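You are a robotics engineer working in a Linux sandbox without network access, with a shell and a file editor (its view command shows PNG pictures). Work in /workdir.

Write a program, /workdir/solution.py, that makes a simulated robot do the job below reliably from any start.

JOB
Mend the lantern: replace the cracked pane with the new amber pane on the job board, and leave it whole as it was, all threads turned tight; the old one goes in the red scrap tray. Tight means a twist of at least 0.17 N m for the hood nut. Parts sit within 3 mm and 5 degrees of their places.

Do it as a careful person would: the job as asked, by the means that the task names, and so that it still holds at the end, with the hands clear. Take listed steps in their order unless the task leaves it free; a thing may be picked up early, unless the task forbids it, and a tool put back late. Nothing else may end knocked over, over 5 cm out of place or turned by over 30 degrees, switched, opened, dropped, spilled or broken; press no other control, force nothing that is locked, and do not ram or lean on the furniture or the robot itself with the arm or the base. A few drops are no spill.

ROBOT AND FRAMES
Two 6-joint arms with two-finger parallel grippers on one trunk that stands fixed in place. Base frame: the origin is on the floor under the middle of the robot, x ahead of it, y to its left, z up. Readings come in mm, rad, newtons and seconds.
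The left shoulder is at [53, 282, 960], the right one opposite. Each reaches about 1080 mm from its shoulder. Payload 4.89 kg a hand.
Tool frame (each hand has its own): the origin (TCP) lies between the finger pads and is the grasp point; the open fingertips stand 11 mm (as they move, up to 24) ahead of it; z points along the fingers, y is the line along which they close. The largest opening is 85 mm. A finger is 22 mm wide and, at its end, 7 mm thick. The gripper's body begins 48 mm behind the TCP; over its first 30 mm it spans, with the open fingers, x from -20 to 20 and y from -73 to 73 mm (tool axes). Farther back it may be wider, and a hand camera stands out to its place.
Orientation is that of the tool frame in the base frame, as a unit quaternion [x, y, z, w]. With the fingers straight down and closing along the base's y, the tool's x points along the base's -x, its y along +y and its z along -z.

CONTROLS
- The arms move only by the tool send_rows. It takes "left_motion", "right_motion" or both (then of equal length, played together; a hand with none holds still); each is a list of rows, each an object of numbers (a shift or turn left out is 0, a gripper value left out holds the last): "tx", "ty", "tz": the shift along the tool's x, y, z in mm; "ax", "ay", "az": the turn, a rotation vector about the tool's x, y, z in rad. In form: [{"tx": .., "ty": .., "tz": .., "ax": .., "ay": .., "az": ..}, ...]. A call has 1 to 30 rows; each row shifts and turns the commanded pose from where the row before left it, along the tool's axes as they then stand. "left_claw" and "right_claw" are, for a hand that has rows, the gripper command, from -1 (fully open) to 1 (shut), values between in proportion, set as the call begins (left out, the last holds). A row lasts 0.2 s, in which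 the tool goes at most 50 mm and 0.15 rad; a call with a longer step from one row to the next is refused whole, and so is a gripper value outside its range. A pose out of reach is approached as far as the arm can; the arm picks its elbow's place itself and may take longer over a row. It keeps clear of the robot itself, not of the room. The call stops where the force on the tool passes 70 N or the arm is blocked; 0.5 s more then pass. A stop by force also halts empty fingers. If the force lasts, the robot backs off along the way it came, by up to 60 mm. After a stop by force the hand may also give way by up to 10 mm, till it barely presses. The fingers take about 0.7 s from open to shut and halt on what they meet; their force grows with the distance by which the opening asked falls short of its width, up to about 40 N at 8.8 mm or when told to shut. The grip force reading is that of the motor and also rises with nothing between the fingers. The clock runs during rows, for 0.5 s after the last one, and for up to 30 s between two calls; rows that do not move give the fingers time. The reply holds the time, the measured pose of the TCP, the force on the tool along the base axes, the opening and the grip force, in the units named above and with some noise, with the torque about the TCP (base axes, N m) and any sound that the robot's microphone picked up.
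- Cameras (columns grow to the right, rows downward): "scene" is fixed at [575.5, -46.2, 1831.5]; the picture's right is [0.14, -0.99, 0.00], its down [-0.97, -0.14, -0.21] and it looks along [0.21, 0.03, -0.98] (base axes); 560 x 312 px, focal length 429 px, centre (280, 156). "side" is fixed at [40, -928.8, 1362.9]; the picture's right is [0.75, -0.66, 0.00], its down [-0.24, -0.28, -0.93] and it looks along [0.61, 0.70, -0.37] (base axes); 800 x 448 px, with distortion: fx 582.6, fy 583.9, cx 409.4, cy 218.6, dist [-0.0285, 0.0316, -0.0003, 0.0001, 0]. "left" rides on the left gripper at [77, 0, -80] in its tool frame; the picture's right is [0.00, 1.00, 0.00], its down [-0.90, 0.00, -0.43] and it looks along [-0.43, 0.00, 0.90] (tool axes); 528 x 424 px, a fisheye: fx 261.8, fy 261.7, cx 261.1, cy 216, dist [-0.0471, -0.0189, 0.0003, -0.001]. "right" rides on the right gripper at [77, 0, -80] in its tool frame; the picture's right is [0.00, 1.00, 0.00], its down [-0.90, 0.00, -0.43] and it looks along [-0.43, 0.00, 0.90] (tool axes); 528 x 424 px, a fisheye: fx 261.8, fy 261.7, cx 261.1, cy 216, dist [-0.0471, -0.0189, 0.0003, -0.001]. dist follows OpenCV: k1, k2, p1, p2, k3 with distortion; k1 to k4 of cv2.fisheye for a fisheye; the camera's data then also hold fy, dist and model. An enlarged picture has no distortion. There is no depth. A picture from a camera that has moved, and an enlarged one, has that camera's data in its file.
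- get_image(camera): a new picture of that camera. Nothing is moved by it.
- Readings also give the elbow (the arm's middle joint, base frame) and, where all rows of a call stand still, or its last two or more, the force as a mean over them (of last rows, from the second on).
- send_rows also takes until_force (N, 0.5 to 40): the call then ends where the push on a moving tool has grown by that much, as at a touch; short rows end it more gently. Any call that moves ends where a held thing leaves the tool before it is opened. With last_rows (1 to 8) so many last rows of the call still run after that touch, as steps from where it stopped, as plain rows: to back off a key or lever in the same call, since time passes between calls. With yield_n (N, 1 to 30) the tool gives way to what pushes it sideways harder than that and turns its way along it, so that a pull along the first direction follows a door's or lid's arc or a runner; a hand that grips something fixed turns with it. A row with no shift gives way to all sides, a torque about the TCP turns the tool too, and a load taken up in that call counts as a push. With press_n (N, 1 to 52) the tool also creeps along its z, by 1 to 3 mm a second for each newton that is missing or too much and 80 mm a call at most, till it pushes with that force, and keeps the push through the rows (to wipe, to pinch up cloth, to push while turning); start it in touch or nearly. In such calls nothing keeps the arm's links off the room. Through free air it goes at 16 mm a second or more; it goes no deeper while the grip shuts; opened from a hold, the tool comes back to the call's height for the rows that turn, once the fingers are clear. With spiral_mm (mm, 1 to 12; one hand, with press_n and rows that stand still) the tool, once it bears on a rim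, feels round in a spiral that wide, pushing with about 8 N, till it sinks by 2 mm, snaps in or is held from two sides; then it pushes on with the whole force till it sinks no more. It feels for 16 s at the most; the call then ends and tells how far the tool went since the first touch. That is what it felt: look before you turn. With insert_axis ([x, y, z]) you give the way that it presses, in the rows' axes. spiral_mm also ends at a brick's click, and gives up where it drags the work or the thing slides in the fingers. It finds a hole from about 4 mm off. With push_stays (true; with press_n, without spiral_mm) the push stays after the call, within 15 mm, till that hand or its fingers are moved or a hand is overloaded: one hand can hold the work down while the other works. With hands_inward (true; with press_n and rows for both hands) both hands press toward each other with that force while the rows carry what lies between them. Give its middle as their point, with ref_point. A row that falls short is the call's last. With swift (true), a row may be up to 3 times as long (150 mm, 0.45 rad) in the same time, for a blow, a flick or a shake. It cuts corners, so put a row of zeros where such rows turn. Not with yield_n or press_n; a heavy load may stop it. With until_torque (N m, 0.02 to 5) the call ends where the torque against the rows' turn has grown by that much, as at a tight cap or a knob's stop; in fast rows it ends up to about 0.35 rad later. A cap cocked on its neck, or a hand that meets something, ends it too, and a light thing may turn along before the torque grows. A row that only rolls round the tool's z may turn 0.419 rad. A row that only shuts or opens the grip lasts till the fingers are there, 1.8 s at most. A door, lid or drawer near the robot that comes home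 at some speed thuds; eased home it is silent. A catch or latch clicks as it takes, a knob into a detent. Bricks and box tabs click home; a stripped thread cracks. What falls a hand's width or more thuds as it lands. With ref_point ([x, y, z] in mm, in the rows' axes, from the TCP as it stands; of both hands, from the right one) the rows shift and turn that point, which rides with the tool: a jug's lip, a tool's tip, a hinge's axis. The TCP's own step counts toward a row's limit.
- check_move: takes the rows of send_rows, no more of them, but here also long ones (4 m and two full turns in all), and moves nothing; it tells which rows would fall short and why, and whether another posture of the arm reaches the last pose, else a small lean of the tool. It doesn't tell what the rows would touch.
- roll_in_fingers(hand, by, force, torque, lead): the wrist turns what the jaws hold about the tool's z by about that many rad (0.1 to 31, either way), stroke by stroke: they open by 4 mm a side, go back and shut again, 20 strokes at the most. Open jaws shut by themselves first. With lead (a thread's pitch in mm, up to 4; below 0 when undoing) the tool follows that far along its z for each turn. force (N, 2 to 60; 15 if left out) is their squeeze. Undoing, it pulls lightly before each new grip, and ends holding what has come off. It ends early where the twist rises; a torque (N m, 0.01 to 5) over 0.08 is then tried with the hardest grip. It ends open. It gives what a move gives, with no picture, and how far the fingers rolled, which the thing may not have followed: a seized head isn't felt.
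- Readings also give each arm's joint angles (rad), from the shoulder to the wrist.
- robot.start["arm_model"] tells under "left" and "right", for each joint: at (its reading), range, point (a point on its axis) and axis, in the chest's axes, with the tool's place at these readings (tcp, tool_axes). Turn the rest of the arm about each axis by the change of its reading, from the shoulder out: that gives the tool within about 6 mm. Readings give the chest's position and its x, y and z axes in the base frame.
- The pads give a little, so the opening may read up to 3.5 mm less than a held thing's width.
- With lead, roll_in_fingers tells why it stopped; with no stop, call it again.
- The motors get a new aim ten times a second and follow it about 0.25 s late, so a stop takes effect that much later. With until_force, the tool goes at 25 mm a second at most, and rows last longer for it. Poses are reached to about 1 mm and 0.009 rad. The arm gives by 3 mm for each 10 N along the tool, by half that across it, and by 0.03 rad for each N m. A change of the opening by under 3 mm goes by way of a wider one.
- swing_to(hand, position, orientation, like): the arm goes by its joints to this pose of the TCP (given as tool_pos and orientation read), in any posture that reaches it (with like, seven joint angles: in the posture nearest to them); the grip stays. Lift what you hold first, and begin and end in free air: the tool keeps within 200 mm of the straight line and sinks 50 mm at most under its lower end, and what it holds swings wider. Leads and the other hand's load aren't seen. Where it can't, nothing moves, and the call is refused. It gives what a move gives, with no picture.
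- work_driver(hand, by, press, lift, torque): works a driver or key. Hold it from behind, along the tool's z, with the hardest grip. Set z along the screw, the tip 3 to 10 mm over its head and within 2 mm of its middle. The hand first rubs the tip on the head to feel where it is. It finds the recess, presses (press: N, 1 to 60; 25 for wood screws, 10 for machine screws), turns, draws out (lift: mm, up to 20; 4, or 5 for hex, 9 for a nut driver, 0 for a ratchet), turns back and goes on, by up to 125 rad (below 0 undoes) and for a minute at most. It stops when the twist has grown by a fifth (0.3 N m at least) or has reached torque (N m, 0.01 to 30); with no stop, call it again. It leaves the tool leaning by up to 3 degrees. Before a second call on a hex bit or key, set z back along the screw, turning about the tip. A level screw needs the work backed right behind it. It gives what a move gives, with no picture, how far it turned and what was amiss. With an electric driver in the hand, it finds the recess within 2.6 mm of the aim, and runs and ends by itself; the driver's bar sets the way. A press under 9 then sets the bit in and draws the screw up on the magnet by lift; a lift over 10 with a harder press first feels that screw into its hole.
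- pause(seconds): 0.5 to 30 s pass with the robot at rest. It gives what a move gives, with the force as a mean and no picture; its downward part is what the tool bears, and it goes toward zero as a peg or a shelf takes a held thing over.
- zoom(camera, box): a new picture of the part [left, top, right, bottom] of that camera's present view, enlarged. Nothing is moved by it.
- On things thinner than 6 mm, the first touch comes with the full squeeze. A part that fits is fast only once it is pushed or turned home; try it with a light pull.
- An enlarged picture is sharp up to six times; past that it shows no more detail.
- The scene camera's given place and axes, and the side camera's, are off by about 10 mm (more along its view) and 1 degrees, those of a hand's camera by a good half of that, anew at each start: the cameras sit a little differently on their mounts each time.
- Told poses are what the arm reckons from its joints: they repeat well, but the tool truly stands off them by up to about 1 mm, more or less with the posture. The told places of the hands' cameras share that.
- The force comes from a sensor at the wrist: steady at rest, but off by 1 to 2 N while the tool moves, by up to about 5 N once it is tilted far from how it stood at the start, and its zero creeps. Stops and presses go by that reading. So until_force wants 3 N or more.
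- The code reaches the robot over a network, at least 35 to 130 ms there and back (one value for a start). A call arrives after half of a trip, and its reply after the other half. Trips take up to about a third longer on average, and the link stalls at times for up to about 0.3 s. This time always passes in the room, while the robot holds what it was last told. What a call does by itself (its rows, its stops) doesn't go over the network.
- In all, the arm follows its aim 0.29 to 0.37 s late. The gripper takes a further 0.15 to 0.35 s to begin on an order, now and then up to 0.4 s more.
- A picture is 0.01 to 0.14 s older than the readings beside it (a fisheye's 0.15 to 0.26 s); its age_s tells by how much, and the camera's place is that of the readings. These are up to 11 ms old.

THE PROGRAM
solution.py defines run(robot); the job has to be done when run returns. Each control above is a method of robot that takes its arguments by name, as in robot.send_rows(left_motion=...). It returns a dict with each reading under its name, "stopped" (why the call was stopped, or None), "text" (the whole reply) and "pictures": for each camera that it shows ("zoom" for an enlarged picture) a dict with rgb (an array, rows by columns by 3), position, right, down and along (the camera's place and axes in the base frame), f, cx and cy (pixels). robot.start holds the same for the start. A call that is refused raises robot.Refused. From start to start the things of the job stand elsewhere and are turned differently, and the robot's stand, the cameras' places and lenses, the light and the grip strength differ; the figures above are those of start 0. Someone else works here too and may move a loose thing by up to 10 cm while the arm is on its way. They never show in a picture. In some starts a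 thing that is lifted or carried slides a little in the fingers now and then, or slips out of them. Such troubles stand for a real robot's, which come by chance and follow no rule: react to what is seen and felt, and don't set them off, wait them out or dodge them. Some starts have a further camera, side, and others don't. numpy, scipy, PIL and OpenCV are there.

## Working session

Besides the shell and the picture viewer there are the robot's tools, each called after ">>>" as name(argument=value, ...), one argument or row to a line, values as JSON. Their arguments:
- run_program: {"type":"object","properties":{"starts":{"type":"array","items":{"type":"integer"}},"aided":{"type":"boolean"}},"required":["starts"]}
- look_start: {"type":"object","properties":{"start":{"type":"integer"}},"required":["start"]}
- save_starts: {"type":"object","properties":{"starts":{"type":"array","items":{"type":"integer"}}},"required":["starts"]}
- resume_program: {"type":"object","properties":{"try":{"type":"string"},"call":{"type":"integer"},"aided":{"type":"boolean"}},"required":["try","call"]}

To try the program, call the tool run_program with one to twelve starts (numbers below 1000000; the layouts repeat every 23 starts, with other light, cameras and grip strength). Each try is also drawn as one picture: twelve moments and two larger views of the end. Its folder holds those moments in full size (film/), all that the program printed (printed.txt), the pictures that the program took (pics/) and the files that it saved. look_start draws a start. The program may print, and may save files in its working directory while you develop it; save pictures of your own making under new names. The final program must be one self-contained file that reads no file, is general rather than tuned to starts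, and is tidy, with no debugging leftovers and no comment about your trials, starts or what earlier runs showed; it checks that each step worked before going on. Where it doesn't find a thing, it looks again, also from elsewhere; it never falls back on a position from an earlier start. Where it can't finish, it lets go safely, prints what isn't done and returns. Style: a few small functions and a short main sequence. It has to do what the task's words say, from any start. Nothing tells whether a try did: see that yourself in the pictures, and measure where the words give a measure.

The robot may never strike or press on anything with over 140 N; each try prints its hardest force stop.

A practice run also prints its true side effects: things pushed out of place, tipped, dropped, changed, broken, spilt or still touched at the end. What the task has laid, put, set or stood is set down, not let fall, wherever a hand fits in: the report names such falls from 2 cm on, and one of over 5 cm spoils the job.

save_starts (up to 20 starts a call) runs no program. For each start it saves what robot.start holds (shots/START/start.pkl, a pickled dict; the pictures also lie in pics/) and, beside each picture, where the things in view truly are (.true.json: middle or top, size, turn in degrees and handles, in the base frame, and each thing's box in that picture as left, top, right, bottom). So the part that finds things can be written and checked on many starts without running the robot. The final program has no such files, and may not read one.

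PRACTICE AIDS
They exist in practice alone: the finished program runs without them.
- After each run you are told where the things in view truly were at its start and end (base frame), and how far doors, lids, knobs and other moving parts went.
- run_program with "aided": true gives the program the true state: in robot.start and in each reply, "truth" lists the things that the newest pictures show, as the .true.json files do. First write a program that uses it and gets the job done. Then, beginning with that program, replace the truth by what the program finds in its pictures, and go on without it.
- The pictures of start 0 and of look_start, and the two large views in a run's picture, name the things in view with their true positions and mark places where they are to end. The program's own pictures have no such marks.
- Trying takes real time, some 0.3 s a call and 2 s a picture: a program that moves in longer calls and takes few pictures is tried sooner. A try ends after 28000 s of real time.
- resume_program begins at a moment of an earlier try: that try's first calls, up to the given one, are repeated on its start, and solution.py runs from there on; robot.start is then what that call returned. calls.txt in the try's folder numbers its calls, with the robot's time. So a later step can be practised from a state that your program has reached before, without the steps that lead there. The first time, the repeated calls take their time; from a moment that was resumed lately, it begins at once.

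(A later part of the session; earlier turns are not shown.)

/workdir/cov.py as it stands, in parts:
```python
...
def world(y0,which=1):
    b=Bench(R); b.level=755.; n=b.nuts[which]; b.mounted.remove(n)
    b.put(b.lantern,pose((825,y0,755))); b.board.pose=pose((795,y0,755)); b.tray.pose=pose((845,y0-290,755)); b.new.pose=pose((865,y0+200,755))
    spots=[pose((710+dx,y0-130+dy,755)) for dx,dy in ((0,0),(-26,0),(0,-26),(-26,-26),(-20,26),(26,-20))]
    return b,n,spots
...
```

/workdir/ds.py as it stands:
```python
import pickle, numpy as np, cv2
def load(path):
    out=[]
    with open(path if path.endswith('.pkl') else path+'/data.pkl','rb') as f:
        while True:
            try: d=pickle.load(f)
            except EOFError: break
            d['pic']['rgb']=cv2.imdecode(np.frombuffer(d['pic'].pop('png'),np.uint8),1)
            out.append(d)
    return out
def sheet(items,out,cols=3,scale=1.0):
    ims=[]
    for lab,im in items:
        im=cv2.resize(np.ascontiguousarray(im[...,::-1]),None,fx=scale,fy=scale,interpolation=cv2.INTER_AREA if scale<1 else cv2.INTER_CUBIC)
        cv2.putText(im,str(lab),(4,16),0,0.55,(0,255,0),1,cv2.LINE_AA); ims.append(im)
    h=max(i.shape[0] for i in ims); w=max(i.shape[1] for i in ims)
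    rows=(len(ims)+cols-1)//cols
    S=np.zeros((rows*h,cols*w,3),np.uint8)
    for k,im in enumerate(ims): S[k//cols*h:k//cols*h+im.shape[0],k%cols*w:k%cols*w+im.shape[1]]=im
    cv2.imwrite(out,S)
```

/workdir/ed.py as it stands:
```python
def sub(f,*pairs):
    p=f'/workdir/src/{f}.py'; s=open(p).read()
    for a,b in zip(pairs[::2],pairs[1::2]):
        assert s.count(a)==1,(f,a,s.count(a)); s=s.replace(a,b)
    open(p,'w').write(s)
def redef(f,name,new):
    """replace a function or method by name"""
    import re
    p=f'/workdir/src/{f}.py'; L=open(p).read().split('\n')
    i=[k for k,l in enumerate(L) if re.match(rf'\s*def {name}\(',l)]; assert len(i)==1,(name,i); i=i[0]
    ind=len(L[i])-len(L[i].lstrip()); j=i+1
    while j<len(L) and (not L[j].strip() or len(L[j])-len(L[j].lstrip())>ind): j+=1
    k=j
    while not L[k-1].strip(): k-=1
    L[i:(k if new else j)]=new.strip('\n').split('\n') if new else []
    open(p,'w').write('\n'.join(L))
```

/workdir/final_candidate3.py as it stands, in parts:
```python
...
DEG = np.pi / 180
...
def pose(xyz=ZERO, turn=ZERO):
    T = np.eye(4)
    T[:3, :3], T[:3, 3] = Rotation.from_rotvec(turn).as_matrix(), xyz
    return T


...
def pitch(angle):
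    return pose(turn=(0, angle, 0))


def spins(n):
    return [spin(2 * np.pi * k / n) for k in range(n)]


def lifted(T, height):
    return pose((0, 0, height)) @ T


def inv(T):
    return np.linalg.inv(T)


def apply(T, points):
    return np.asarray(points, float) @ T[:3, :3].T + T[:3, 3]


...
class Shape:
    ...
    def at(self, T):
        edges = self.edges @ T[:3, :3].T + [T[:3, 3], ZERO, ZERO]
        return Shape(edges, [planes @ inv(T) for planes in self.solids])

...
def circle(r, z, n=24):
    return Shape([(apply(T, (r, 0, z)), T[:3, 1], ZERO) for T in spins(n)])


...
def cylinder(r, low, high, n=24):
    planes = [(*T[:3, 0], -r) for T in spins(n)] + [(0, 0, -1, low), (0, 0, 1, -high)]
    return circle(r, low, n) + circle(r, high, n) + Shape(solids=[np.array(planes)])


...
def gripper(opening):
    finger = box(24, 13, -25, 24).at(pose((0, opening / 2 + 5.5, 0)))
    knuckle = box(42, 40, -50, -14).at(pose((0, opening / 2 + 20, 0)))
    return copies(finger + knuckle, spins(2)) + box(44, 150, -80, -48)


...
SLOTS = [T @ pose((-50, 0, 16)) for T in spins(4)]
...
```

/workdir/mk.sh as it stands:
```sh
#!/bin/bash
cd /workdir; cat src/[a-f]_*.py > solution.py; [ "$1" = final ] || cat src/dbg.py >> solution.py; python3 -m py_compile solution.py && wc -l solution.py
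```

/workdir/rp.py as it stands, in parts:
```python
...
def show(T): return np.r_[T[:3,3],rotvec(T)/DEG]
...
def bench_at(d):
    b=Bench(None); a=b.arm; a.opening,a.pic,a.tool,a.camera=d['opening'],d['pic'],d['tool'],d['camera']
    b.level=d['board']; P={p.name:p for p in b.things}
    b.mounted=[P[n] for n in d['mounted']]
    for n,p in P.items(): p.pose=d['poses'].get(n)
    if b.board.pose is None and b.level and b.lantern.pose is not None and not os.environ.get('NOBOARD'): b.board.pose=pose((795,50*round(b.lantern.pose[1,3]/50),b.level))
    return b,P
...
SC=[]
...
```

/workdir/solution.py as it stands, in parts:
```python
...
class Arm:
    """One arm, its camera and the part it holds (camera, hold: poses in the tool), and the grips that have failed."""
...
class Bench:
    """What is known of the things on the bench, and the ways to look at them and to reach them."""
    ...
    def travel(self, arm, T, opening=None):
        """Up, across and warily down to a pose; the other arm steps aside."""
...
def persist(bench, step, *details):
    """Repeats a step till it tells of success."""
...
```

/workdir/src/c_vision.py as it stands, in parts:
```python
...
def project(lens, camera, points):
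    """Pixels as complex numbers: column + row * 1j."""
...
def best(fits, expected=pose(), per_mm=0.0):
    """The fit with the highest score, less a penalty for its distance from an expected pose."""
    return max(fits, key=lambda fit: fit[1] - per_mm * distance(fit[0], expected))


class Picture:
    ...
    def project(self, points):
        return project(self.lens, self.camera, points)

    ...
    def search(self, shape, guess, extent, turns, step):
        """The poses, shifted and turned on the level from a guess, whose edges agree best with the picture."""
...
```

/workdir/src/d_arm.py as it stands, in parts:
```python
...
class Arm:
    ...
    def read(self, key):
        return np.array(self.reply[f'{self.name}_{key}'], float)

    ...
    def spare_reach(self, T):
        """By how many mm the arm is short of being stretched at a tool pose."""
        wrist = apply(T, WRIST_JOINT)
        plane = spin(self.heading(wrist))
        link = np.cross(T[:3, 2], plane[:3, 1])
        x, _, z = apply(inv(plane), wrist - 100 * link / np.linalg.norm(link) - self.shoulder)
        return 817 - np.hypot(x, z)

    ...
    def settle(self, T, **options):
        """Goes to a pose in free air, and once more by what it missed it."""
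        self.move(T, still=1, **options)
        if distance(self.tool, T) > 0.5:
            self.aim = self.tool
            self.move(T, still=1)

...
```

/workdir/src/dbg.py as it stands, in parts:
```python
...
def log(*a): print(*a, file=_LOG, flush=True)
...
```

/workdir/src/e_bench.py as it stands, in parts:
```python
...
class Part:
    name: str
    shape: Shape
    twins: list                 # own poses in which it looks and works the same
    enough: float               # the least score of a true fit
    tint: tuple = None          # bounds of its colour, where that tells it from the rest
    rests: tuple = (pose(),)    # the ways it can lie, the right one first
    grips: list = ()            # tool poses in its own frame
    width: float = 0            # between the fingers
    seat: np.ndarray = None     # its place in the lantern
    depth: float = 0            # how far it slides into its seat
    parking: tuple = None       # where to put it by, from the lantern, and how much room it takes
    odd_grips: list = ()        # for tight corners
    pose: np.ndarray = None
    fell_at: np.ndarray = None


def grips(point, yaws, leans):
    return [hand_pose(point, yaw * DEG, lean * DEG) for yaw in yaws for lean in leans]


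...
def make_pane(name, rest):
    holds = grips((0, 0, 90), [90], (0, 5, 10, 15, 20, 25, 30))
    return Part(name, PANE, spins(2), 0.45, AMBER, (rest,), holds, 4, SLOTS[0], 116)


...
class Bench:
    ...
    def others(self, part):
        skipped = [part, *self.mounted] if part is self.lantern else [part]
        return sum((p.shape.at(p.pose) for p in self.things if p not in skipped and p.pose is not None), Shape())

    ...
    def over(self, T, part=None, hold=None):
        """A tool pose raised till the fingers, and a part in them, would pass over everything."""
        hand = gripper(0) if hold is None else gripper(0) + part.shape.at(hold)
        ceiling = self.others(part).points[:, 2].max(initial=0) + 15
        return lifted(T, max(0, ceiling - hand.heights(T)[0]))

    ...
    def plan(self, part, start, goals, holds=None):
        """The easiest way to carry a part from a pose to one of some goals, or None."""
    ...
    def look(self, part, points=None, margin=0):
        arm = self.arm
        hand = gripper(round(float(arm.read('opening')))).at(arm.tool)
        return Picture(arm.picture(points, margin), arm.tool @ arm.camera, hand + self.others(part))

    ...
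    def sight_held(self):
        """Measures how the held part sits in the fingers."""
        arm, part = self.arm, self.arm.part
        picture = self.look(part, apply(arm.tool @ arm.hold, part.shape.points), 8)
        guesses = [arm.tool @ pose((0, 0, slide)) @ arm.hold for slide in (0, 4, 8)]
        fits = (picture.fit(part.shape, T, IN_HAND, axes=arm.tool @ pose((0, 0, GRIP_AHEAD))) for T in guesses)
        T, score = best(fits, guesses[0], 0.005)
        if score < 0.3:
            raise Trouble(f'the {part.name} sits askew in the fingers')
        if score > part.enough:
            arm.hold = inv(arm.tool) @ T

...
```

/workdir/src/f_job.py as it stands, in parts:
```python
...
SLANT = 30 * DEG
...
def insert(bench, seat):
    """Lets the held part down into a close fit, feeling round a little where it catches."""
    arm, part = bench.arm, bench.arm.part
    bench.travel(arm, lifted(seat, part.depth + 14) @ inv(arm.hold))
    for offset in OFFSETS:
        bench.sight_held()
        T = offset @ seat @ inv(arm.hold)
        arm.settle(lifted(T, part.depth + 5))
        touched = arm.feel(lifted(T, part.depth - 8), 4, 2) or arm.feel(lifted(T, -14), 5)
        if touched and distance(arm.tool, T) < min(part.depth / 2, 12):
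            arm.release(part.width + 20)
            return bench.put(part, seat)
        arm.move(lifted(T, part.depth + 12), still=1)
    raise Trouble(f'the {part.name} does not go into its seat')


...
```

View /workdir/runs/048_start169/film.png

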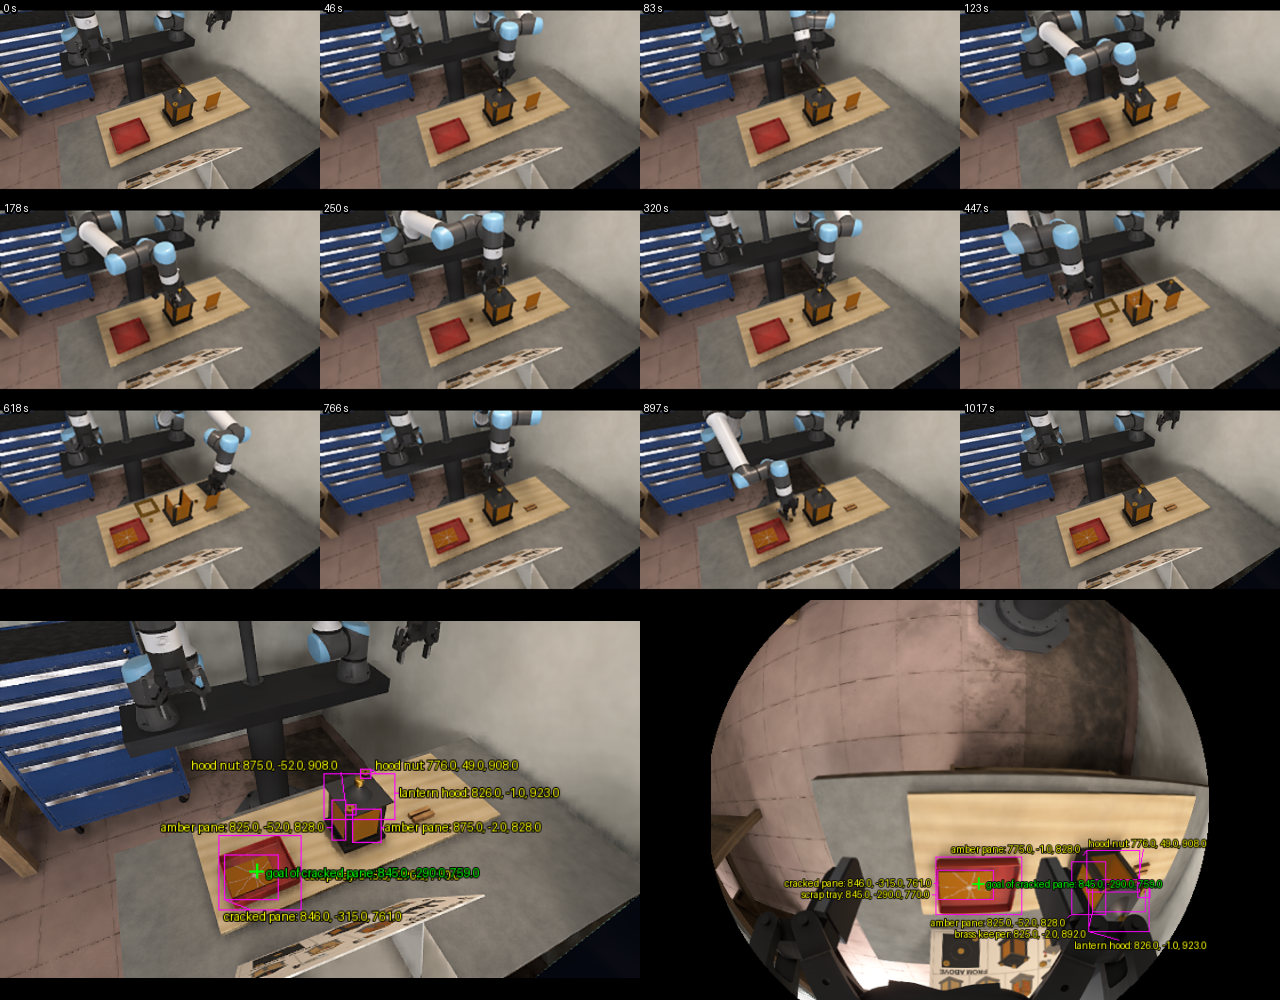

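```bash
cd /workdir && sed -n 304,375p runs/048_start169/log.txt | cut -c1-150; grep -c 'met something' runs/0[2-4]*/log.txt 2>/dev/null | grep -v ':0'
```

```text
    l t=562.6 n=3 [864.1, 198.6, 986.2] F [0.4, -0.4, -0.7] Tz -0.03 op 4.1  
    l t=564.0 n=3 [864.7, 197.2, 985.9] F [-0.1, -0.2, -1.2] Tz -0.02 op 4.1  
    l t=566.1 n=7 [865.1, 197.3, 972.9] F [0.3, -0.3, -0.9] Tz -0.01 op 4.1 {'_force': 4.0} 
    l t=570.7 n=25 [865.4, 197.0, 889.4] F [0.3, 0.1, 0.9] Tz -0.02 op 4.1 {'_force': 5.0} ['stopped in row 20 (left hand): the force on the tool chan
    l t=572.9 n=7 [863.6, 197.8, 993.1] F [0.1, -0.6, -1.2] Tz -0.04 op 4.1  
  held new pane #54 0.59 0.53 0.52 [ 0.3 -0.1  8.8 -0.3  0.1  0.2] 
    l t=574.4 n=3 [865.1, 198.4, 994.6] F [0.4, -0.3, -1.4] Tz -0.04 op 4.1  
    l t=575.7 n=3 [865.5, 199.4, 995.1] F [0.1, -0.7, -0.7] Tz -0.04 op 4.1  
    l t=577.9 n=7 [866.3, 198.8, 982.4] F [0.3, 0.0, -0.2] Tz -0.02 op 4.1 {'_force': 4.0} 
    l t=582.8 n=25 [866.0, 198.7, 889.0] F [0.7, -0.2, 1.0] Tz -0.06 op 4.1 {'_force': 5.0} ['stopped in row 22 (left hand): the force on the tool cha
    l t=585.0 n=7 [865.5, 199.1, 1001.8] F [-0.1, -0.4, -1.2] Tz -0.03 op 4.1  
  held new pane #55 0.70 0.67 0.62 [0.5 0.1 3.1 0.1 0.2 0.1] 
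    l t=586.4 n=3 [865.6, 196.7, 998.2] F [0.5, 0.0, -0.8] Tz -0.02 op 4.1  
    l t=588.6 n=7 [865.9, 196.8, 985.0] F [0.5, -0.6, -0.5] Tz -0.01 op 4.1 {'_force': 4.0} 
    l t=593.5 n=25 [865.5, 196.2, 891.9] F [1.6, -0.7, 0.8] Tz -0.13 op 4.1 {'_force': 5.0} ['stopped in row 22 (left hand): the force on the tool cha
    l t=595.7 n=7 [865.7, 196.9, 1005.1] F [0.6, -0.3, -1.0] Tz -0.03 op 4.1  
  held new pane #56 0.67 0.64 0.59 [-0.  -0.1  8.4 -0.2 -0.1  0.2] 
    l t=597.1 n=3 [867.0, 199.2, 1006.2] F [0.0, -0.3, -1.0] Tz -0.04 op 4.1  
    l t=598.5 n=3 [866.6, 198.3, 1007.1] F [0.3, -0.4, -1.2] Tz -0.04 op 4.1  
    l t=600.6 n=7 [866.7, 198.4, 993.8] F [0.6, -0.2, -0.4] Tz -0.04 op 4.1 {'_force': 4.0} 
    l t=605.2 n=25 [867.2, 198.2, 907.8] F [0.4, -0.4, 1.2] Tz 0.01 op 4.1 {'_force': 5.0} ['stopped in row 20 (left hand): the force on the tool chan
    l t=607.4 n=7 [866.5, 197.5, 1012.6] F [0.1, -0.2, -1.3] Tz -0.03 op 4.1  
  held new pane #57 0.76 0.75 0.72 [-0.4 -0.2  5.6 -0.  -0.1 -0. ] 
    l t=609.0 n=3 [864.8, 196.0, 1011.6] F [0.2, -0.2, -0.8] Tz -0.02 op 4.1  
    l t=610.4 n=3 [865.2, 196.8, 1012.1] F [0.4, -0.5, -0.8] Tz -0.03 op 4.1  
    l t=612.6 n=7 [865.3, 197.0, 999.2] F [0.4, -0.1, -0.5] Tz -0.03 op 4.1 {'_force': 4.0} 
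    l t=618.0 n=25 [865.5, 196.8, 892.0] F [0.4, -0.3, 1.1] Tz -0.04 op 4.1 {'_force': 5.0} ['stopped in row 24 (left hand): the force on the tool cha
    l t=619.6 n=2 [865.5, 196.8, 892.0] F [0.2, -0.2, 0.3] Tz -0.03 op 24.0 {'t_claw': 0.44} 
    l t=621.3 n=2 [865.5, 196.8, 892.0] F [0.2, -0.2, 0.0] Tz -0.03 op 35.9 {'t_claw': 0.15} 
    l t=624.2 n=5 [865.1, 197.1, 944.1] F [0.1, -0.4, -0.1] Tz -0.04 op 35.9 {'_force': 15.0} 
    l t=628.7 n=16 [834.1, 198.8, 1003.2] F [0.4, -0.3, -0.3] Tz -0.05 op 84.8 {'t_claw': -1.0} 
  (hunt #57 0.76 0.75 0.72
  (tint 0.84
  identify new pane True #58 0.72 0.72 0.72 0.72 [865.4 198.6 755.6  -0.    0.    0.2] -> [865.2 197.9 755.6  -0.    0.    1.1] 
  plan new pane ('left', (-89, 0), (-90, 0), array([775.4,  -1.4, 771.6,   0. ,   0. ,   0. ]))
    l t=631.9 n=9 [795.3, -1.7, 1002.5] F [0.1, -0.2, 0.0] Tz -0.02 op 84.8 {'t_claw': -1.0} 
  (hunt #58 0.72 0.72 0.72 0.72
  identify lantern True #59 0.78 0.78 0.78 0.78 [825.4  -1.4 755.6   0.    0.    0. ] -> [825.4  -2.  755.6  -0.1  -0.1   0.2] 
  stud #60 0.85 0.85 0.53 [774.86  48.37 901.39] [-0.1  0.1  0. ]
  stud #61 0.89 0.89 0.72 [875.3  -51.8  901.86] [ 0.1 -0.3  0. ]
    l t=637.3 n=16 [865.0, 198.0, 944.8] F [0.0, -0.4, 0.2] Tz -0.02 op 20.5 {'t_claw': 0.53} 
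    l t=638.8 n=3 [865.1, 198.4, 934.3] F [0.1, -0.6, 0.1] Tz -0.02 op 20.5 {'_force': 8.0} 
  sight new pane True #62 0.88 [865.4 197.8 755.6  -0.    0.    0.8] 
    l t=641.4 n=3 [865.3, 198.3, 902.5] F [0.0, -0.3, 0.0] Tz -0.01 op 20.5 {'_force': 8.0} 
    l t=643.7 n=8 [865.0, 198.2, 863.6] F [0.1, -0.4, 0.4] Tz 0.01 op 20.5 {'_force': 4.0} 
    l t=645.1 n=1 [865.3, 198.2, 863.6] F [1.0, -0.4, 0.7] Tz -0.07 op 4.1 {'t_claw': 1.0} 
    l t=647.0 n=6 [865.5, 198.1, 888.3] F [-0.3, -0.3, -1.3] Tz -0.05 op 4.1 {'_force': 8.0} 
    l t=651.4 n=18 [774.7, -1.2, 1027.5] F [0.2, -0.3, -0.9] Tz -0.03 op 4.1  
    l t=653.3 n=4 [774.7, -1.3, 1008.9] F [0.5, -0.6, -0.4] Tz -0.01 op 4.1 {'_force': 8.0} 
  held new pane #63 0.79 0.75 0.70 [-0.3 -0.  -0.5  0.2  0.2 -0.5] 
    l t=654.8 n=3 [774.9, -1.3, 999.3] F [0.1, -0.3, -0.9] Tz -0.01 op 4.1  
    l t=656.2 n=3 [774.8, -1.2, 999.9] F [0.1, -0.5, -0.9] Tz -0.01 op 4.1  
    l t=658.3 n=7 [775.1, -1.1, 987.0] F [0.6, -0.6, -0.8] Tz 0.0 op 4.1 {'_force': 4.0} 
    l t=663.8 n=25 [774.9, -1.2, 879.8] F [0.1, -0.5, 1.3] Tz -0.01 op 4.1 {'_force': 5.0} ['stopped in row 24 (left hand): the force on the tool chan
    l t=665.3 n=2 [774.9, -1.2, 879.9] F [0.2, -0.8, -0.1] Tz -0.02 op 24.0 {'t_claw': 0.44} 
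    l t=669.5 n=17 [794.2, -2.3, 1003.6] F [-0.3, -0.7, -0.1] Tz -0.02 op 85.3 {'t_claw': -1.0} 
  (hunt #63 0.79 0.75 0.70
  identify lantern True #64 0.75 0.75 0.75 0.75 [825.1  -1.7 755.6   0.    0.    0.1] -> [825.2  -1.8 755.6  -0.1  -0.2   0.1] 
  sight new pane True #65 0.66 [775.1  -1.8 771.5  -0.1  -0.2   0.1] 
== fit_in keeper
    l t=672.7 n=9 [668.9, -135.9, 1003.1] F [0.3, -0.3, 0.0] Tz -0.05 op 85.3 {'t_claw': -1.0} 
  (hunt #65 0.66
  (tint 0.56
  identify keeper True #66 0.67 0.67 0.67 0.67 [ 700.1 -136.1  755.6   -0.    -0.    -0.8] -> [ 700.1 -136.8  755.7   -0.    -0.1    0.1] 
  plan keeper ('right', (0, 0), (0, 0), array([824.8,  -1.6, 887.6,  -0.1,  -0.2,   0.1]))
    l t=678.6 n=16 [539.6, 340.0, 1077.9] F [0.1, -0.7, -0.5] Tz -0.03 op 85.3  
    r t=682.2 n=14 [794.2, -2.2, 1004.6] F [0.0, 0.4, 0.0] Tz 0.0 op 85.3 {'t_claw': -1.0} 
  (hunt #66 0.67 0.67 0.67 0.67
  identify lantern True #67 0.74 0.74 0.74 0.74 [825.2  -1.8 755.6  -0.1  -0.2   0.1] -> [825.   -0.9 755.5   0.   -0.2  -0.6] 
  stud #68 0.86 0.86 0.52 [775.19  49.87 901.36] [0.2 0.3 0. ]
  stud #69 0.87 0.87 0.73 [873.89 -51.37 901.7 ] [0.  0.1 0. ]
    r t=686.4 n=9 [699.4, -186.4, 945.3] F [0.1, 0.1, 0.0] Tz 0.01 op 35.9 {'t_claw': 0.15} 
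runs/023_start62/log.txt:2
runs/044_start128/log.txt:5
runs/044_start129/log.txt:1
runs/048_start169/log.txt:1
```

```bash
cd /workdir && grep -H '^  held' runs/0[1-3]*/log.txt runs/04[0-38]*/log.txt 2>/dev/null | python3 -c "
import sys,re
for l in sys.stdin:
    m=re.search(r'runs/(.*?)/log.txt:  held (.*?) #\d+ ([\d. ]+)\[(.*?)\]',l)
    if not m: continue
    v=[float(x) for x in m[4].split()]
    if max(map(abs,v[:3]))>2.5: print(m[1],m[2],m[3],v)
" | head -50; echo; python3 - <<'EOF'
import glob,re
out=[]
for f in sorted(glob.glob('/workdir/runs/0[2-4]*/log.txt')):
    s=open(f).read()
    m=re.search(r'== scrap cracked pane(.*?)== fit_in',s,re.S)
    if not m: continue
    k=[re.search(r'\[(.*?)\]',l)[1].split(',')[2] for l in m[1].split('\n') if "'_force': 3.0" in l]
    out.append((f.split('/')[-2][:3]+f.split('start')[1].split('/')[0].rjust(4),k[:1]))
import numpy as np
z=[float(k[0]) for _,k in out if k]; print(len(z),np.median(z),[(n,k) for n,k in out if k and abs(float(k[0])-np.median(z))>3])
EOF
grep -n -B6 -A4 'TROUBLE the new pane slipped' runs/026_start98/log.txt | cut -c1-200; grep -n -m3 -B8 'TROUBLE' runs/023_start62/log.txt | cut -c1-170 | head -40
```

```text
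021_start10 new pane 0.78 0.76 0.75  [0.2, -0.1, 4.4, 0.3, -0.1, -0.3]
021_start2 new pane 0.84 0.84 0.76  [-0.3, -0.0, 6.8, 0.1, 0.1, -0.0]
021_start4 new pane 0.79 0.79 0.77  [0.1, -0.3, 4.8, 0.3, 0.1, 0.0]
022_start43 far nut 0.81 0.80 0.79  [-0.4, 0.0, 5.7, -0.0, 0.0, 0.0]
022_start48 new pane 0.86 0.85 0.81  [-0.0, 0.6, 4.5, 0.1, 0.0, -0.4]
022_start53 new pane 0.87 0.83 0.77  [0.4, -0.2, -2.6, 0.3, 0.2, -0.0]
023_start56 keeper 0.51 0.47 0.41  [-0.1, -0.3, 7.2, -0.6, 0.6, 0.1]
023_start56 hood 0.66 0.65 0.65  [0.7, 0.0, 5.9, -0.1, 1.1, 1.2]
023_start59 hood 0.70 0.69 0.69  [0.4, -0.1, 5.7, -0.3, 0.4, 0.2]
023_start64 near nut 0.82 0.80 0.31  [-0.6, 0.4, 2.7, -0.0, 0.0, -0.0]
023_start66 new pane 0.84 0.83 0.83  [-0.1, -0.2, 8.0, 0.1, 0.1, 0.2]
024_start68 new pane 0.89 0.89 0.84  [0.0, -0.2, 4.2, 0.3, -0.0, -0.2]
024_start75 new pane 0.86 0.85 0.80  [-0.5, 0.3, 6.0, 0.2, -0.1, -0.2]
024_start77 near nut 0.81 0.80 0.79  [-0.6, 0.1, 3.3, -0.0, 0.2, -0.0]
024_start78 new pane 0.81 0.80 0.79  [0.3, 0.5, 5.3, -0.0, -0.2, -0.2]
024_start79 hood 0.61 0.61 0.61  [0.4, -0.3, 4.3, -0.3, 0.3, -0.5]
025_start89 keeper 0.67 0.66 0.54  [-0.1, -0.7, 4.0, -1.2, -0.2, -0.1]
025_start89 near nut 0.80 0.80 0.77  [-0.5, -0.6, 5.7, 0.0, -0.0, 0.0]
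025_start91 hood 0.66 0.65 0.65  [0.4, 0.6, 3.5, -0.4, 0.4, -1.7]
025_start91 hood 0.60 0.59 0.59  [-0.5, -0.1, 2.8, -0.7, 0.9, -1.5]
025_start91 near nut 0.78 0.36 0.33  [-0.6, 0.1, -2.9, 0.0, -0.0, 0.0]
027_start92 far nut 0.91 0.90 0.88  [0.9, -0.4, 3.2, -0.0, -0.1, 0.0]
031_start104 keeper 0.76 0.76 0.66  [0.1, -1.0, 3.8, -1.4, 0.2, 0.3]
031_start112 new pane 0.82 0.80 0.79  [-0.1, 0.0, 3.4, 0.1, 0.1, -0.1]
034_start118 hood 0.74 0.74 0.74  [-0.4, 0.1, 4.9, 0.1, 0.5, 0.0]
034_start119 new pane 0.84 0.84 0.78  [0.1, -0.3, 5.4, 0.2, 0.1, -0.3]
042_start150 near nut 0.80 0.78 0.39  [-0.5, -0.1, 3.6, 0.0, -0.0, 0.0]
048_start169 new pane 0.58 0.57 0.56  [0.2, -0.2, 4.5, -0.3, 0.0, 0.4]
048_start169 new pane 0.59 0.53 0.52  [0.3, -0.1, 8.8, -0.3, 0.1, 0.2]
048_start169 new pane 0.70 0.67 0.62  [0.5, 0.1, 3.1, 0.1, 0.2, 0.1]
048_start169 new pane 0.67 0.64 0.59  [-0.0, -0.1, 8.4, -0.2, -0.1, 0.2]
048_start169 new pane 0.76 0.75 0.72  [-0.4, -0.2, 5.6, -0.0, -0.1, -0.0]
048_start170 new pane 0.80 0.66 0.65  [0.5, 0.6, 10.8, -0.0, 0.1, -0.5]
048_start174 new pane 0.86 0.84 0.83  [0.1, 0.1, 3.6, 0.3, -0.1, -0.1]

107 853.4 [('023  56', [' 856.6']), ('024  76', [' 858.2']), ('024  78', [' 858.5']), ('024  79', [' 861.7']), ('025  83', [' 859.1']), ('031 104', [' 858.0']), ('031 112', [' 856.9']), ('045 150', [' 857.5']), ('048 170', [' 859.8']), ('048 171', [' 861.6'])]
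238-  sight cracked pane True #40 0.47 [774.6  49.8 770.6  -0.5   0.1 178.9] 
239-    r t=417.2 n=3 [774.4, 50.1, 916.0] F [-0.2, 0.1, -0.4] Tz 0.0 op 20.5  
240-    r t=418.4 n=3 [774.4, 49.8, 917.9] F [-0.3, 0.2, 0.1] Tz 0.0 op 20.5  
241-    r t=420.7 n=8 [774.3, 49.1, 878.5] F [0.1, 0.1, 0.1] Tz 0.02 op 20.5 {'_force': 4.0} 
242-    r t=422.0 n=1 [774.0, 49.2, 878.5] F [-1.5, 0.3, 0.3] Tz 0.09 op 4.2 {'t_claw': 1.0} 
243-    r t=423.8 n=6 [774.1, 49.3, 903.9] F [-2.6, 0.5, -0.8] Tz 0.11 op 4.2 {'_force': 8.0} 
244-    r t=428.7 n=21 [845.7, -265.5, 1014.4] F [0.2, 0.6, -0.3] Tz -0.01 op 4.2  
245-    r t=435.2 n=15 [845.8, -264.5, 879.5] F [0.6, 0.6, -0.3] Tz -0.04 op 4.2 {'_force': 8.0} ['stopped in row 13 (right hand): the force on the tool changed by as muc
246:TROUBLE the right hand met something on its way down
247-    r t=440.3 n=22 [774.8, 49.4, 1028.1] F [0.1, 0.4, -1.1] Tz 0.0 op 4.2  
248-    r t=442.6 n=14 [774.8, 49.6, 998.2] F [-0.3, 0.2, 0.3] Tz 0.02 op 4.2 {'_force': 8.0} ['stopped in row 4 (right hand): the force on the tool changed by as much as
249:TROUBLE the right hand met something on its way down
--
261-  (tint 0.95
262-  identify cracked pane True #45 0.45 0.45 0.44 0.43 [908.8 -57.3 756.8 -18.8  88.6  18.8] -> [909.8 -56.1 756.8 -18.9  88.6  18.9] 
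263-  hunt cracked pane True #45 0.45 0.45 0.44 0.43
264-    r t=464.1 n=12 [816.9, -242.9, 1002.8] F [0.6, 0.2, 0.5] Tz 0.01 op 85.1 {'t_claw': -1.0} 
265-  (hunt #45 0.45 0.45 0.44 0.43
266-  (tint 0.97
267-  identify scrap tray True #46 0.72 0.72 0.72 0.72 [ 845.5 -242.9  754.7    0.     0.1   -1. ] -> [ 845.2 -243.9  754.7    0.     0.    -1. ] 
268-  plan cracked pane None
269:TROUBLE no hand can get at the cracked panegrep: runs/026_start98/log.txt: No such file or directory
```

```bash
cd /workdir && cat > q2.py <<'EOF'
from rp import *
D=load('runs/048_start169'); ims=[]
cyl=cylinder(20,16,80)
for d in D[40:52]:
    print(d['n'],d['tag'],d['held'])
for n in (42,46,50,63):
    d=D[n-1]; b,P=bench_at(d); p=b.look(b.lantern); im=d['pic']['rgb'].copy()
    if n<50:
        for a in p.project(apply(b.lantern.pose,cyl.points)): cv2.circle(im,(int(a.real),int(a.imag)),1,(0,255,0),-1)
    ims.append((n,im))
sheet(ims,'v/a.png',2)
EOF
python3 q2.py
```

```text
41 _run_code/<module>/work_on/locate/sight None
42 <module>/work_on/scrap/locate/identify None
43 work_on/scrap/take/reach_round/sight None
44 _run_code/<module>/work_on/locate/identify None
45 _run_code/<module>/work_on/locate/identify None
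46 <module>/work_on/fit_in/locate/identify None
47 work_on/fit_in/sight_studs/sight_stud None
48 work_on/fit_in/sight_studs/sight_stud None
49 work_on/fit_in/take/reach_round/sight None
50 _run_code/<module>/let_go/insert/sight_held new pane
51 _run_code/<module>/let_go/insert/sight_held new pane
52 _run_code/<module>/let_go/insert/sight_held new pane
```

View /workdir/v/a.png

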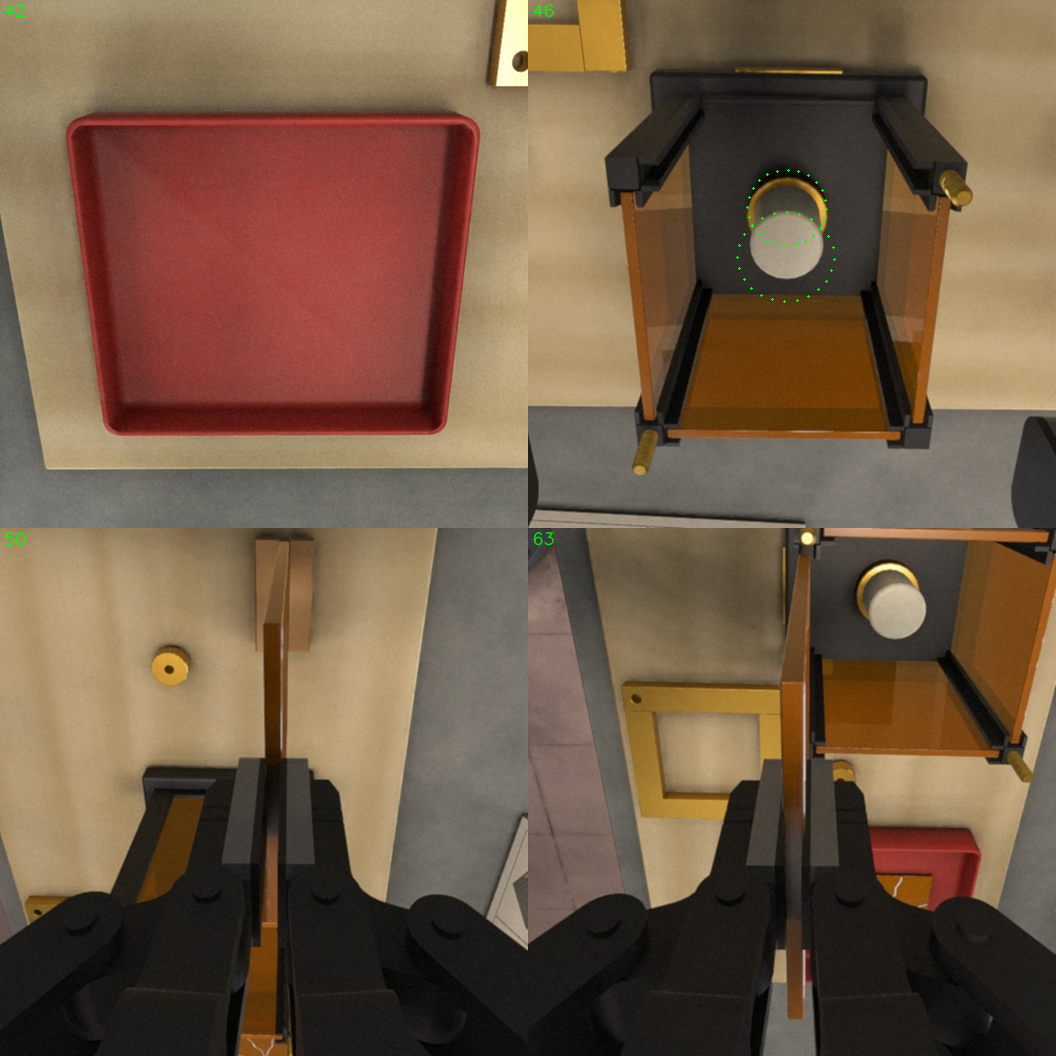

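```bash
cd /workdir && cat > e34.py <<'EOF'
from ed import *
sub('e_bench', "    odd_grips: list = ()        # for tight corners\n", "    odd_grips: list = ()        # for tight corners\n    play: int = 8               # how far it may slide in the fingers and still be held\n",
 "holds = grips((0, 0, 90), [90],", "holds = grips((0, 0, 75), [90],",
 "holds, 4, SLOTS[0], 116)", "holds, 4, SLOTS[0], 116, play=32)",
 """        hand = gripper(0) if hold is None else gripper(0) + part.shape.at(hold)
        ceiling = self.others(part).points[:, 2].max(initial=0) + 15
""", """        hand, clearance = (gripper(0), 15) if hold is None else (gripper(0) + part.shape.at(hold), part.play + 7)
        ceiling = self.others(part).points[:, 2].max(initial=0) + clearance
""", "for slide in (0, 4, 8)]", "for slide in range(0, part.play + 1, 4)]",
 "T, score = best(fits, guesses[0], 0.005)", "T, score = best(fits, guesses[0], 0.04 / part.play)")
sub('f_job', "lifted(seat, part.depth + 14) @ inv(arm.hold))", "lifted(seat, part.depth + part.play + 6) @ inv(arm.hold))",
 "arm.settle(lifted(T, part.depth + 5))", "arm.settle(lifted(T, part.depth + 5), until_force=8)")
EOF
python3 e34.py && cat > q3.py <<'EOF'
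from rp import *
import glob
def job(run):
    for d in load(run):
        if 'sight_held' in d['tag'] and d['held']=='new pane':
            b,P=bench_at(d); a=b.arm; a.part=P['new pane']; a.hold=d['hold']; SC.clear()
            b.sight_held(); r=(a.hold@inv(d['hold']))
            print(run[5:],d['n'],show(r)[:3],np.round([s for _,s in SC],2),flush=True)
for run in sorted(glob.glob('runs/048*')): job(run)
EOF
python3 q3.py; cat cov.py | head -30
```

```text
048_start164 51 [-0.2  0.3 -0.1] [0.8 0.8 0.8 0.7 0.6 0.7 0.6 0.6 0.6]
048_start165 48 [ 0.2  0.3 -0.6] [0.9 0.8 0.8 0.8 0.8 0.6 0.6 0.5 0.5]
048_start166 48 [-0.1  0.8 -0.9] [0.9 0.8 0.8 0.7 0.7 0.7 0.7 0.6 0.5]
048_start166 49 [ 0.1  0.1 -0.3] [0.8 0.8 0.8 0.7 0.7 0.7 0.6 0.6 0.5]
048_start167 51 [-0.   0.1 -0.5] [0.8 0.8 0.8 0.8 0.8 0.7 0.6 0.6 0.6]
048_start168 47 [-0.4  0.1 -0.6] [0.9 0.8 0.8 0.8 0.7 0.7 0.7 0.7 0.7]
048_start169 50 [ 0.2 -0.1 24.3] [0.6 0.6 0.6 0.6 0.6 0.6 0.7 0.7 0.6]
048_start169 51 [ 0.2  0.3 22.9] [0.5 0.6 0.5 0.6 0.6 0.7 0.7 0.7 0.6]
048_start169 52 [-0.1 -0.  24.9] [0.6 0.6 0.6 0.6 0.7 0.7 0.7 0.7 0.6]
048_start169 53 [ 0.3  0.4 22.9] [0.6 0.6 0.6 0.6 0.6 0.8 0.8 0.7 0.7]
048_start169 54 [ 0.1  0.  23. ] [0.5 0.5 0.6 0.6 0.7 0.7 0.7 0.7 0.6]
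048_start169 55 [ 0.2 -0.  12.7] [0.6 0.7 0.7 0.7 0.7 0.7 0.7 0.6 0.6]
048_start169 56 [-0.5 -0.2 14.3] [0.6 0.6 0.7 0.7 0.7 0.6 0.6 0.6 0.5]
048_start169 57 [-0.4 -0.2  5.6] [0.7 0.8 0.8 0.7 0.7 0.6 0.6 0.6 0.5]
048_start169 63 [-0.3 -0.  -0.5] [0.8 0.8 0.7 0.6 0.6 0.6 0.6 0.6 0.6]
048_start170 49 [ 0.6  0.4 13.6] [0.7 0.7 0.8 0.9 0.8 0.8 0.8 0.7 0.6]
048_start171 49 [-0.1 -0.  -0.8] [0.8 0.8 0.7 0.6 0.5 0.5 0.5 0.5 0.5]
048_start171 50 [ 0. -0.  0.] [0.8 0.8 0.8 0.7 0.6 0.5 0.6 0.6 0.4]
048_start172 48 [-0.  -0.2 -0.8] [0.9 0.8 0.8 0.8 0.7 0.6 0.6 0.5 0.5]
048_start173 47 [ 0.   0.2 -0.6] [0.8 0.8 0.7 0.7 0.7 0.6 0.7 0.7 0.6]
048_start174 48 [0.1 0.1 3.6] [0.8 0.9 0.8 0.8 0.7 0.8 0.7 0.7 0.7]
048_start175 48 [ 0.  -0.3 -0.6] [0.9 0.9 0.9 0.7 0.7 0.7 0.7 0.7 0.7]
import sys,pickle,time
for _f in ('a_geom','b_shapes','c_vision','d_arm','e_bench','f_job'): exec(open(f'/workdir/src/{_f}.py').read())
np.set_printoptions(suppress=True, precision=1, linewidth=200)
class R: start=pickle.load(open('/workdir/shots/0/start.pkl','rb'))
def world(y0,which=1):
    b=Bench(R); b.level=755.; n=b.nuts[which]; b.mounted.remove(n)
    b.put(b.lantern,pose((825,y0,755))); b.board.pose=pose((795,y0,755)); b.tray.pose=pose((845,y0-290,755)); b.new.pose=pose((865,y0+200,755))
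    spots=[pose((710+dx,y0-130+dy,755)) for dx,dy in ((0,0),(-26,0),(0,-26),(-26,-26),(-20,26),(26,-20))]
    return b,n,spots
if __name__=='__main__':
    b,n,spots=world(0)
    n.pose=pose((859,-43,901),(0,0,183*DEG))@n.rests[1]
    print(apply(n.pose,(0,0,7)),n.pose[:3,2])
    t=time.time(); w=way_to_park(b,n,spots,n.odd_grips); print(time.time()-t)
    if w:
        for T in (w.start,w.goal): print((T@w.grip)[:3,3],(T@w.grip)[:3,2].round(2)*100,w.arm.name,w.arm.roll(T@w.grip)/DEG,T[:3,2]*100)
```

```bash
cd /workdir && cat > q4.py <<'EOF'
from cov import *
def scene(y0):
    b,_,_=world(y0); L=b.lantern.pose
    b.mounted=[b.old]
    for p in (*b.nuts,b.hood,b.keeper): p.pose=L@pose((*p.parking[:2],0))
    return b
def desc(w): return w and (w.arm.name[0], *[round(np.arccos(min(1,-(T@w.grip)[2,2]))/DEG) for T in (w.start,w.goal)], round(w.arm.spare_reach(b.over(w.start@w.grip,p,inv(w.grip)))))
for depth,play in ((90,8),(75,32)):
  print('depth',depth)
  for y0 in (-50,0,50,100):
    out=[]
    for dx,dy in ((0,0),(40,0),(70,0),(0,100),(60,80),(-100,0),(0,-70)):
        b=scene(y0); p=b.new; p.grips=grips((0,0,depth),[90],(0,5,10,15,20,25,30)); p.play=play
        b.mounted=[]; b.old.pose=None; p.pose=pose((dx,dy,0))@p.pose
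        out.append(desc(b.plan(p,p.pose,[b.lantern.pose@p.seat])))
    for dx,dy in ((0,0),(40,0),(0,-45),(-100,-40)):
        b=scene(y0); p=b.old; p.grips=grips((0,0,depth),[90],(0,5,10,15,20,25,30)); p.play=play
        b.tray.pose=pose((dx,dy,0))@b.tray.pose
        out.append(desc(b.plan(p,p.pose,[b.tray.pose @ T @ pose((-72, 0, 5)) @ pitch(SLANT) for T in spins(4)[1::2]])))
    print(y0,*[str(o).replace(' ','').replace("'",'') for o in out],flush=True)
EOF
python3 q4.py
```

```text
depth 90
-50 (l,0,0,16) (l,25,25,15) None (l,0,0,41) (l,30,30,10) (l,0,0,103) (l,10,10,11) (r,0,30,57) (r,0,30,57) (r,0,30,57) (r,0,30,57)
0 (l,0,0,30) (l,15,15,11) None (l,0,0,49) (l,30,30,11) (l,0,0,118) (l,0,0,10) (r,0,30,35) (r,0,30,35) (r,0,30,35) (r,0,30,35)
50 (l,0,0,41) (l,10,10,13) None (l,0,0,54) None (l,0,0,130) (l,0,0,25) (r,0,30,10) (r,0,30,10) (r,0,30,10) (r,0,30,10)
100 (l,0,0,49) (l,0,0,12) None (l,0,0,57) None (l,0,0,139) (l,0,0,37) (r,10,31,12) (r,10,31,12) (r,10,31,12) (r,10,31,12)
depth 75
-50 (l,5,5,20) None None (l,5,5,42) None (l,5,5,107) (l,15,15,17) (r,0,30,53) (r,0,30,53) (r,0,30,53) (r,0,30,53)
0 (l,0,0,26) (l,20,20,13) None (l,0,0,45) None (l,0,0,114) (l,5,5,14) (r,0,30,31) (r,0,30,31) (r,0,30,31) (r,0,30,31)
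50 (l,0,0,37) (l,15,15,14) None (l,0,0,51) None (l,0,0,126) (l,0,0,21) (r,5,30,20) (r,5,30,20) (r,5,30,20) (r,5,30,20)
100 (l,0,0,45) (l,5,5,11) None (l,0,0,53) None (l,0,0,135) (l,0,0,33) (r,15,33,22) (r,15,33,22) (r,15,33,22) (r,15,33,22)
```

```bash
cd /workdir && python3 - <<'EOF'
from ed import *
sub('e_bench', "(gripper(0) + part.shape.at(hold), part.play + 7)", "(gripper(0) + part.shape.at(hold), max(15, part.play))")
EOF
sed -i 's/((90,8),(75,32))/((75,32),)/' q4.py; python3 q4.py
cat > hslide.py <<'EOF'


# ======== practice experiment: the panes are gripped too high, as if they had slid in the fingers
_reach_round = reach_round
def reach_round(bench, arm, part, grip):
    if 'pane' not in part.name or getattr(part, 'slid', False):
        return _reach_round(bench, arm, part, grip)
    part.slid = True
    d = [0, 14, 27, 32][int(arm.lens['rgb'].sum() + len(part.name)) % 4]
    print(part.name, 'slid', d)
    _reach_round(bench, arm, part, grip @ pose((0, 0, -d)))
    _S['slide'] = d
_grip = Arm.grip
def _grip2(self, part):
    _grip(self, part)
    self.hold = pose((0, 0, -_S.pop('slide', 0))) @ self.hold
Arm.grip = _grip2
def _run(robot):
    bench = Bench(robot)
    near, far = bench.nuts
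    steps = ([(part, park, is_off) for part in (far, near, bench.hood, bench.keeper)] + [(bench.old, scrap, is_scrapped)]
             + [(part, fit_in, is_on) for part in (bench.new,)])
    persist(bench, survey)
    for s in steps:
        persist(bench, work_on, *s)
    bench.travel(bench.arm, bench.arm.home)
EOF
./mk.sh && cat hslide.py >> solution.py
```

```text
depth 75
-50 (l,5,5,23) None None (l,5,5,44) None (l,5,5,111) (l,10,10,10) (r,0,30,56) (r,0,30,56) (r,0,30,56) (r,0,30,56)
0 (l,0,0,29) (l,15,15,10) None (l,0,0,48) None (l,0,0,117) (l,5,5,17) (r,0,30,34) (r,0,30,34) (r,0,30,34) (r,0,30,34)
50 (l,0,0,40) (l,10,10,12) None (l,0,0,54) None (l,0,0,129) (l,0,0,24) (r,5,30,22) (r,5,30,22) (r,5,30,22) (r,5,30,22)
100 (l,0,0,48) (l,0,0,11) None (l,0,0,56) None (l,0,0,139) (l,0,0,36) (r,10,31,11) (r,10,31,11) (r,10,31,11) (r,10,31,11)
1293 solution.py
```

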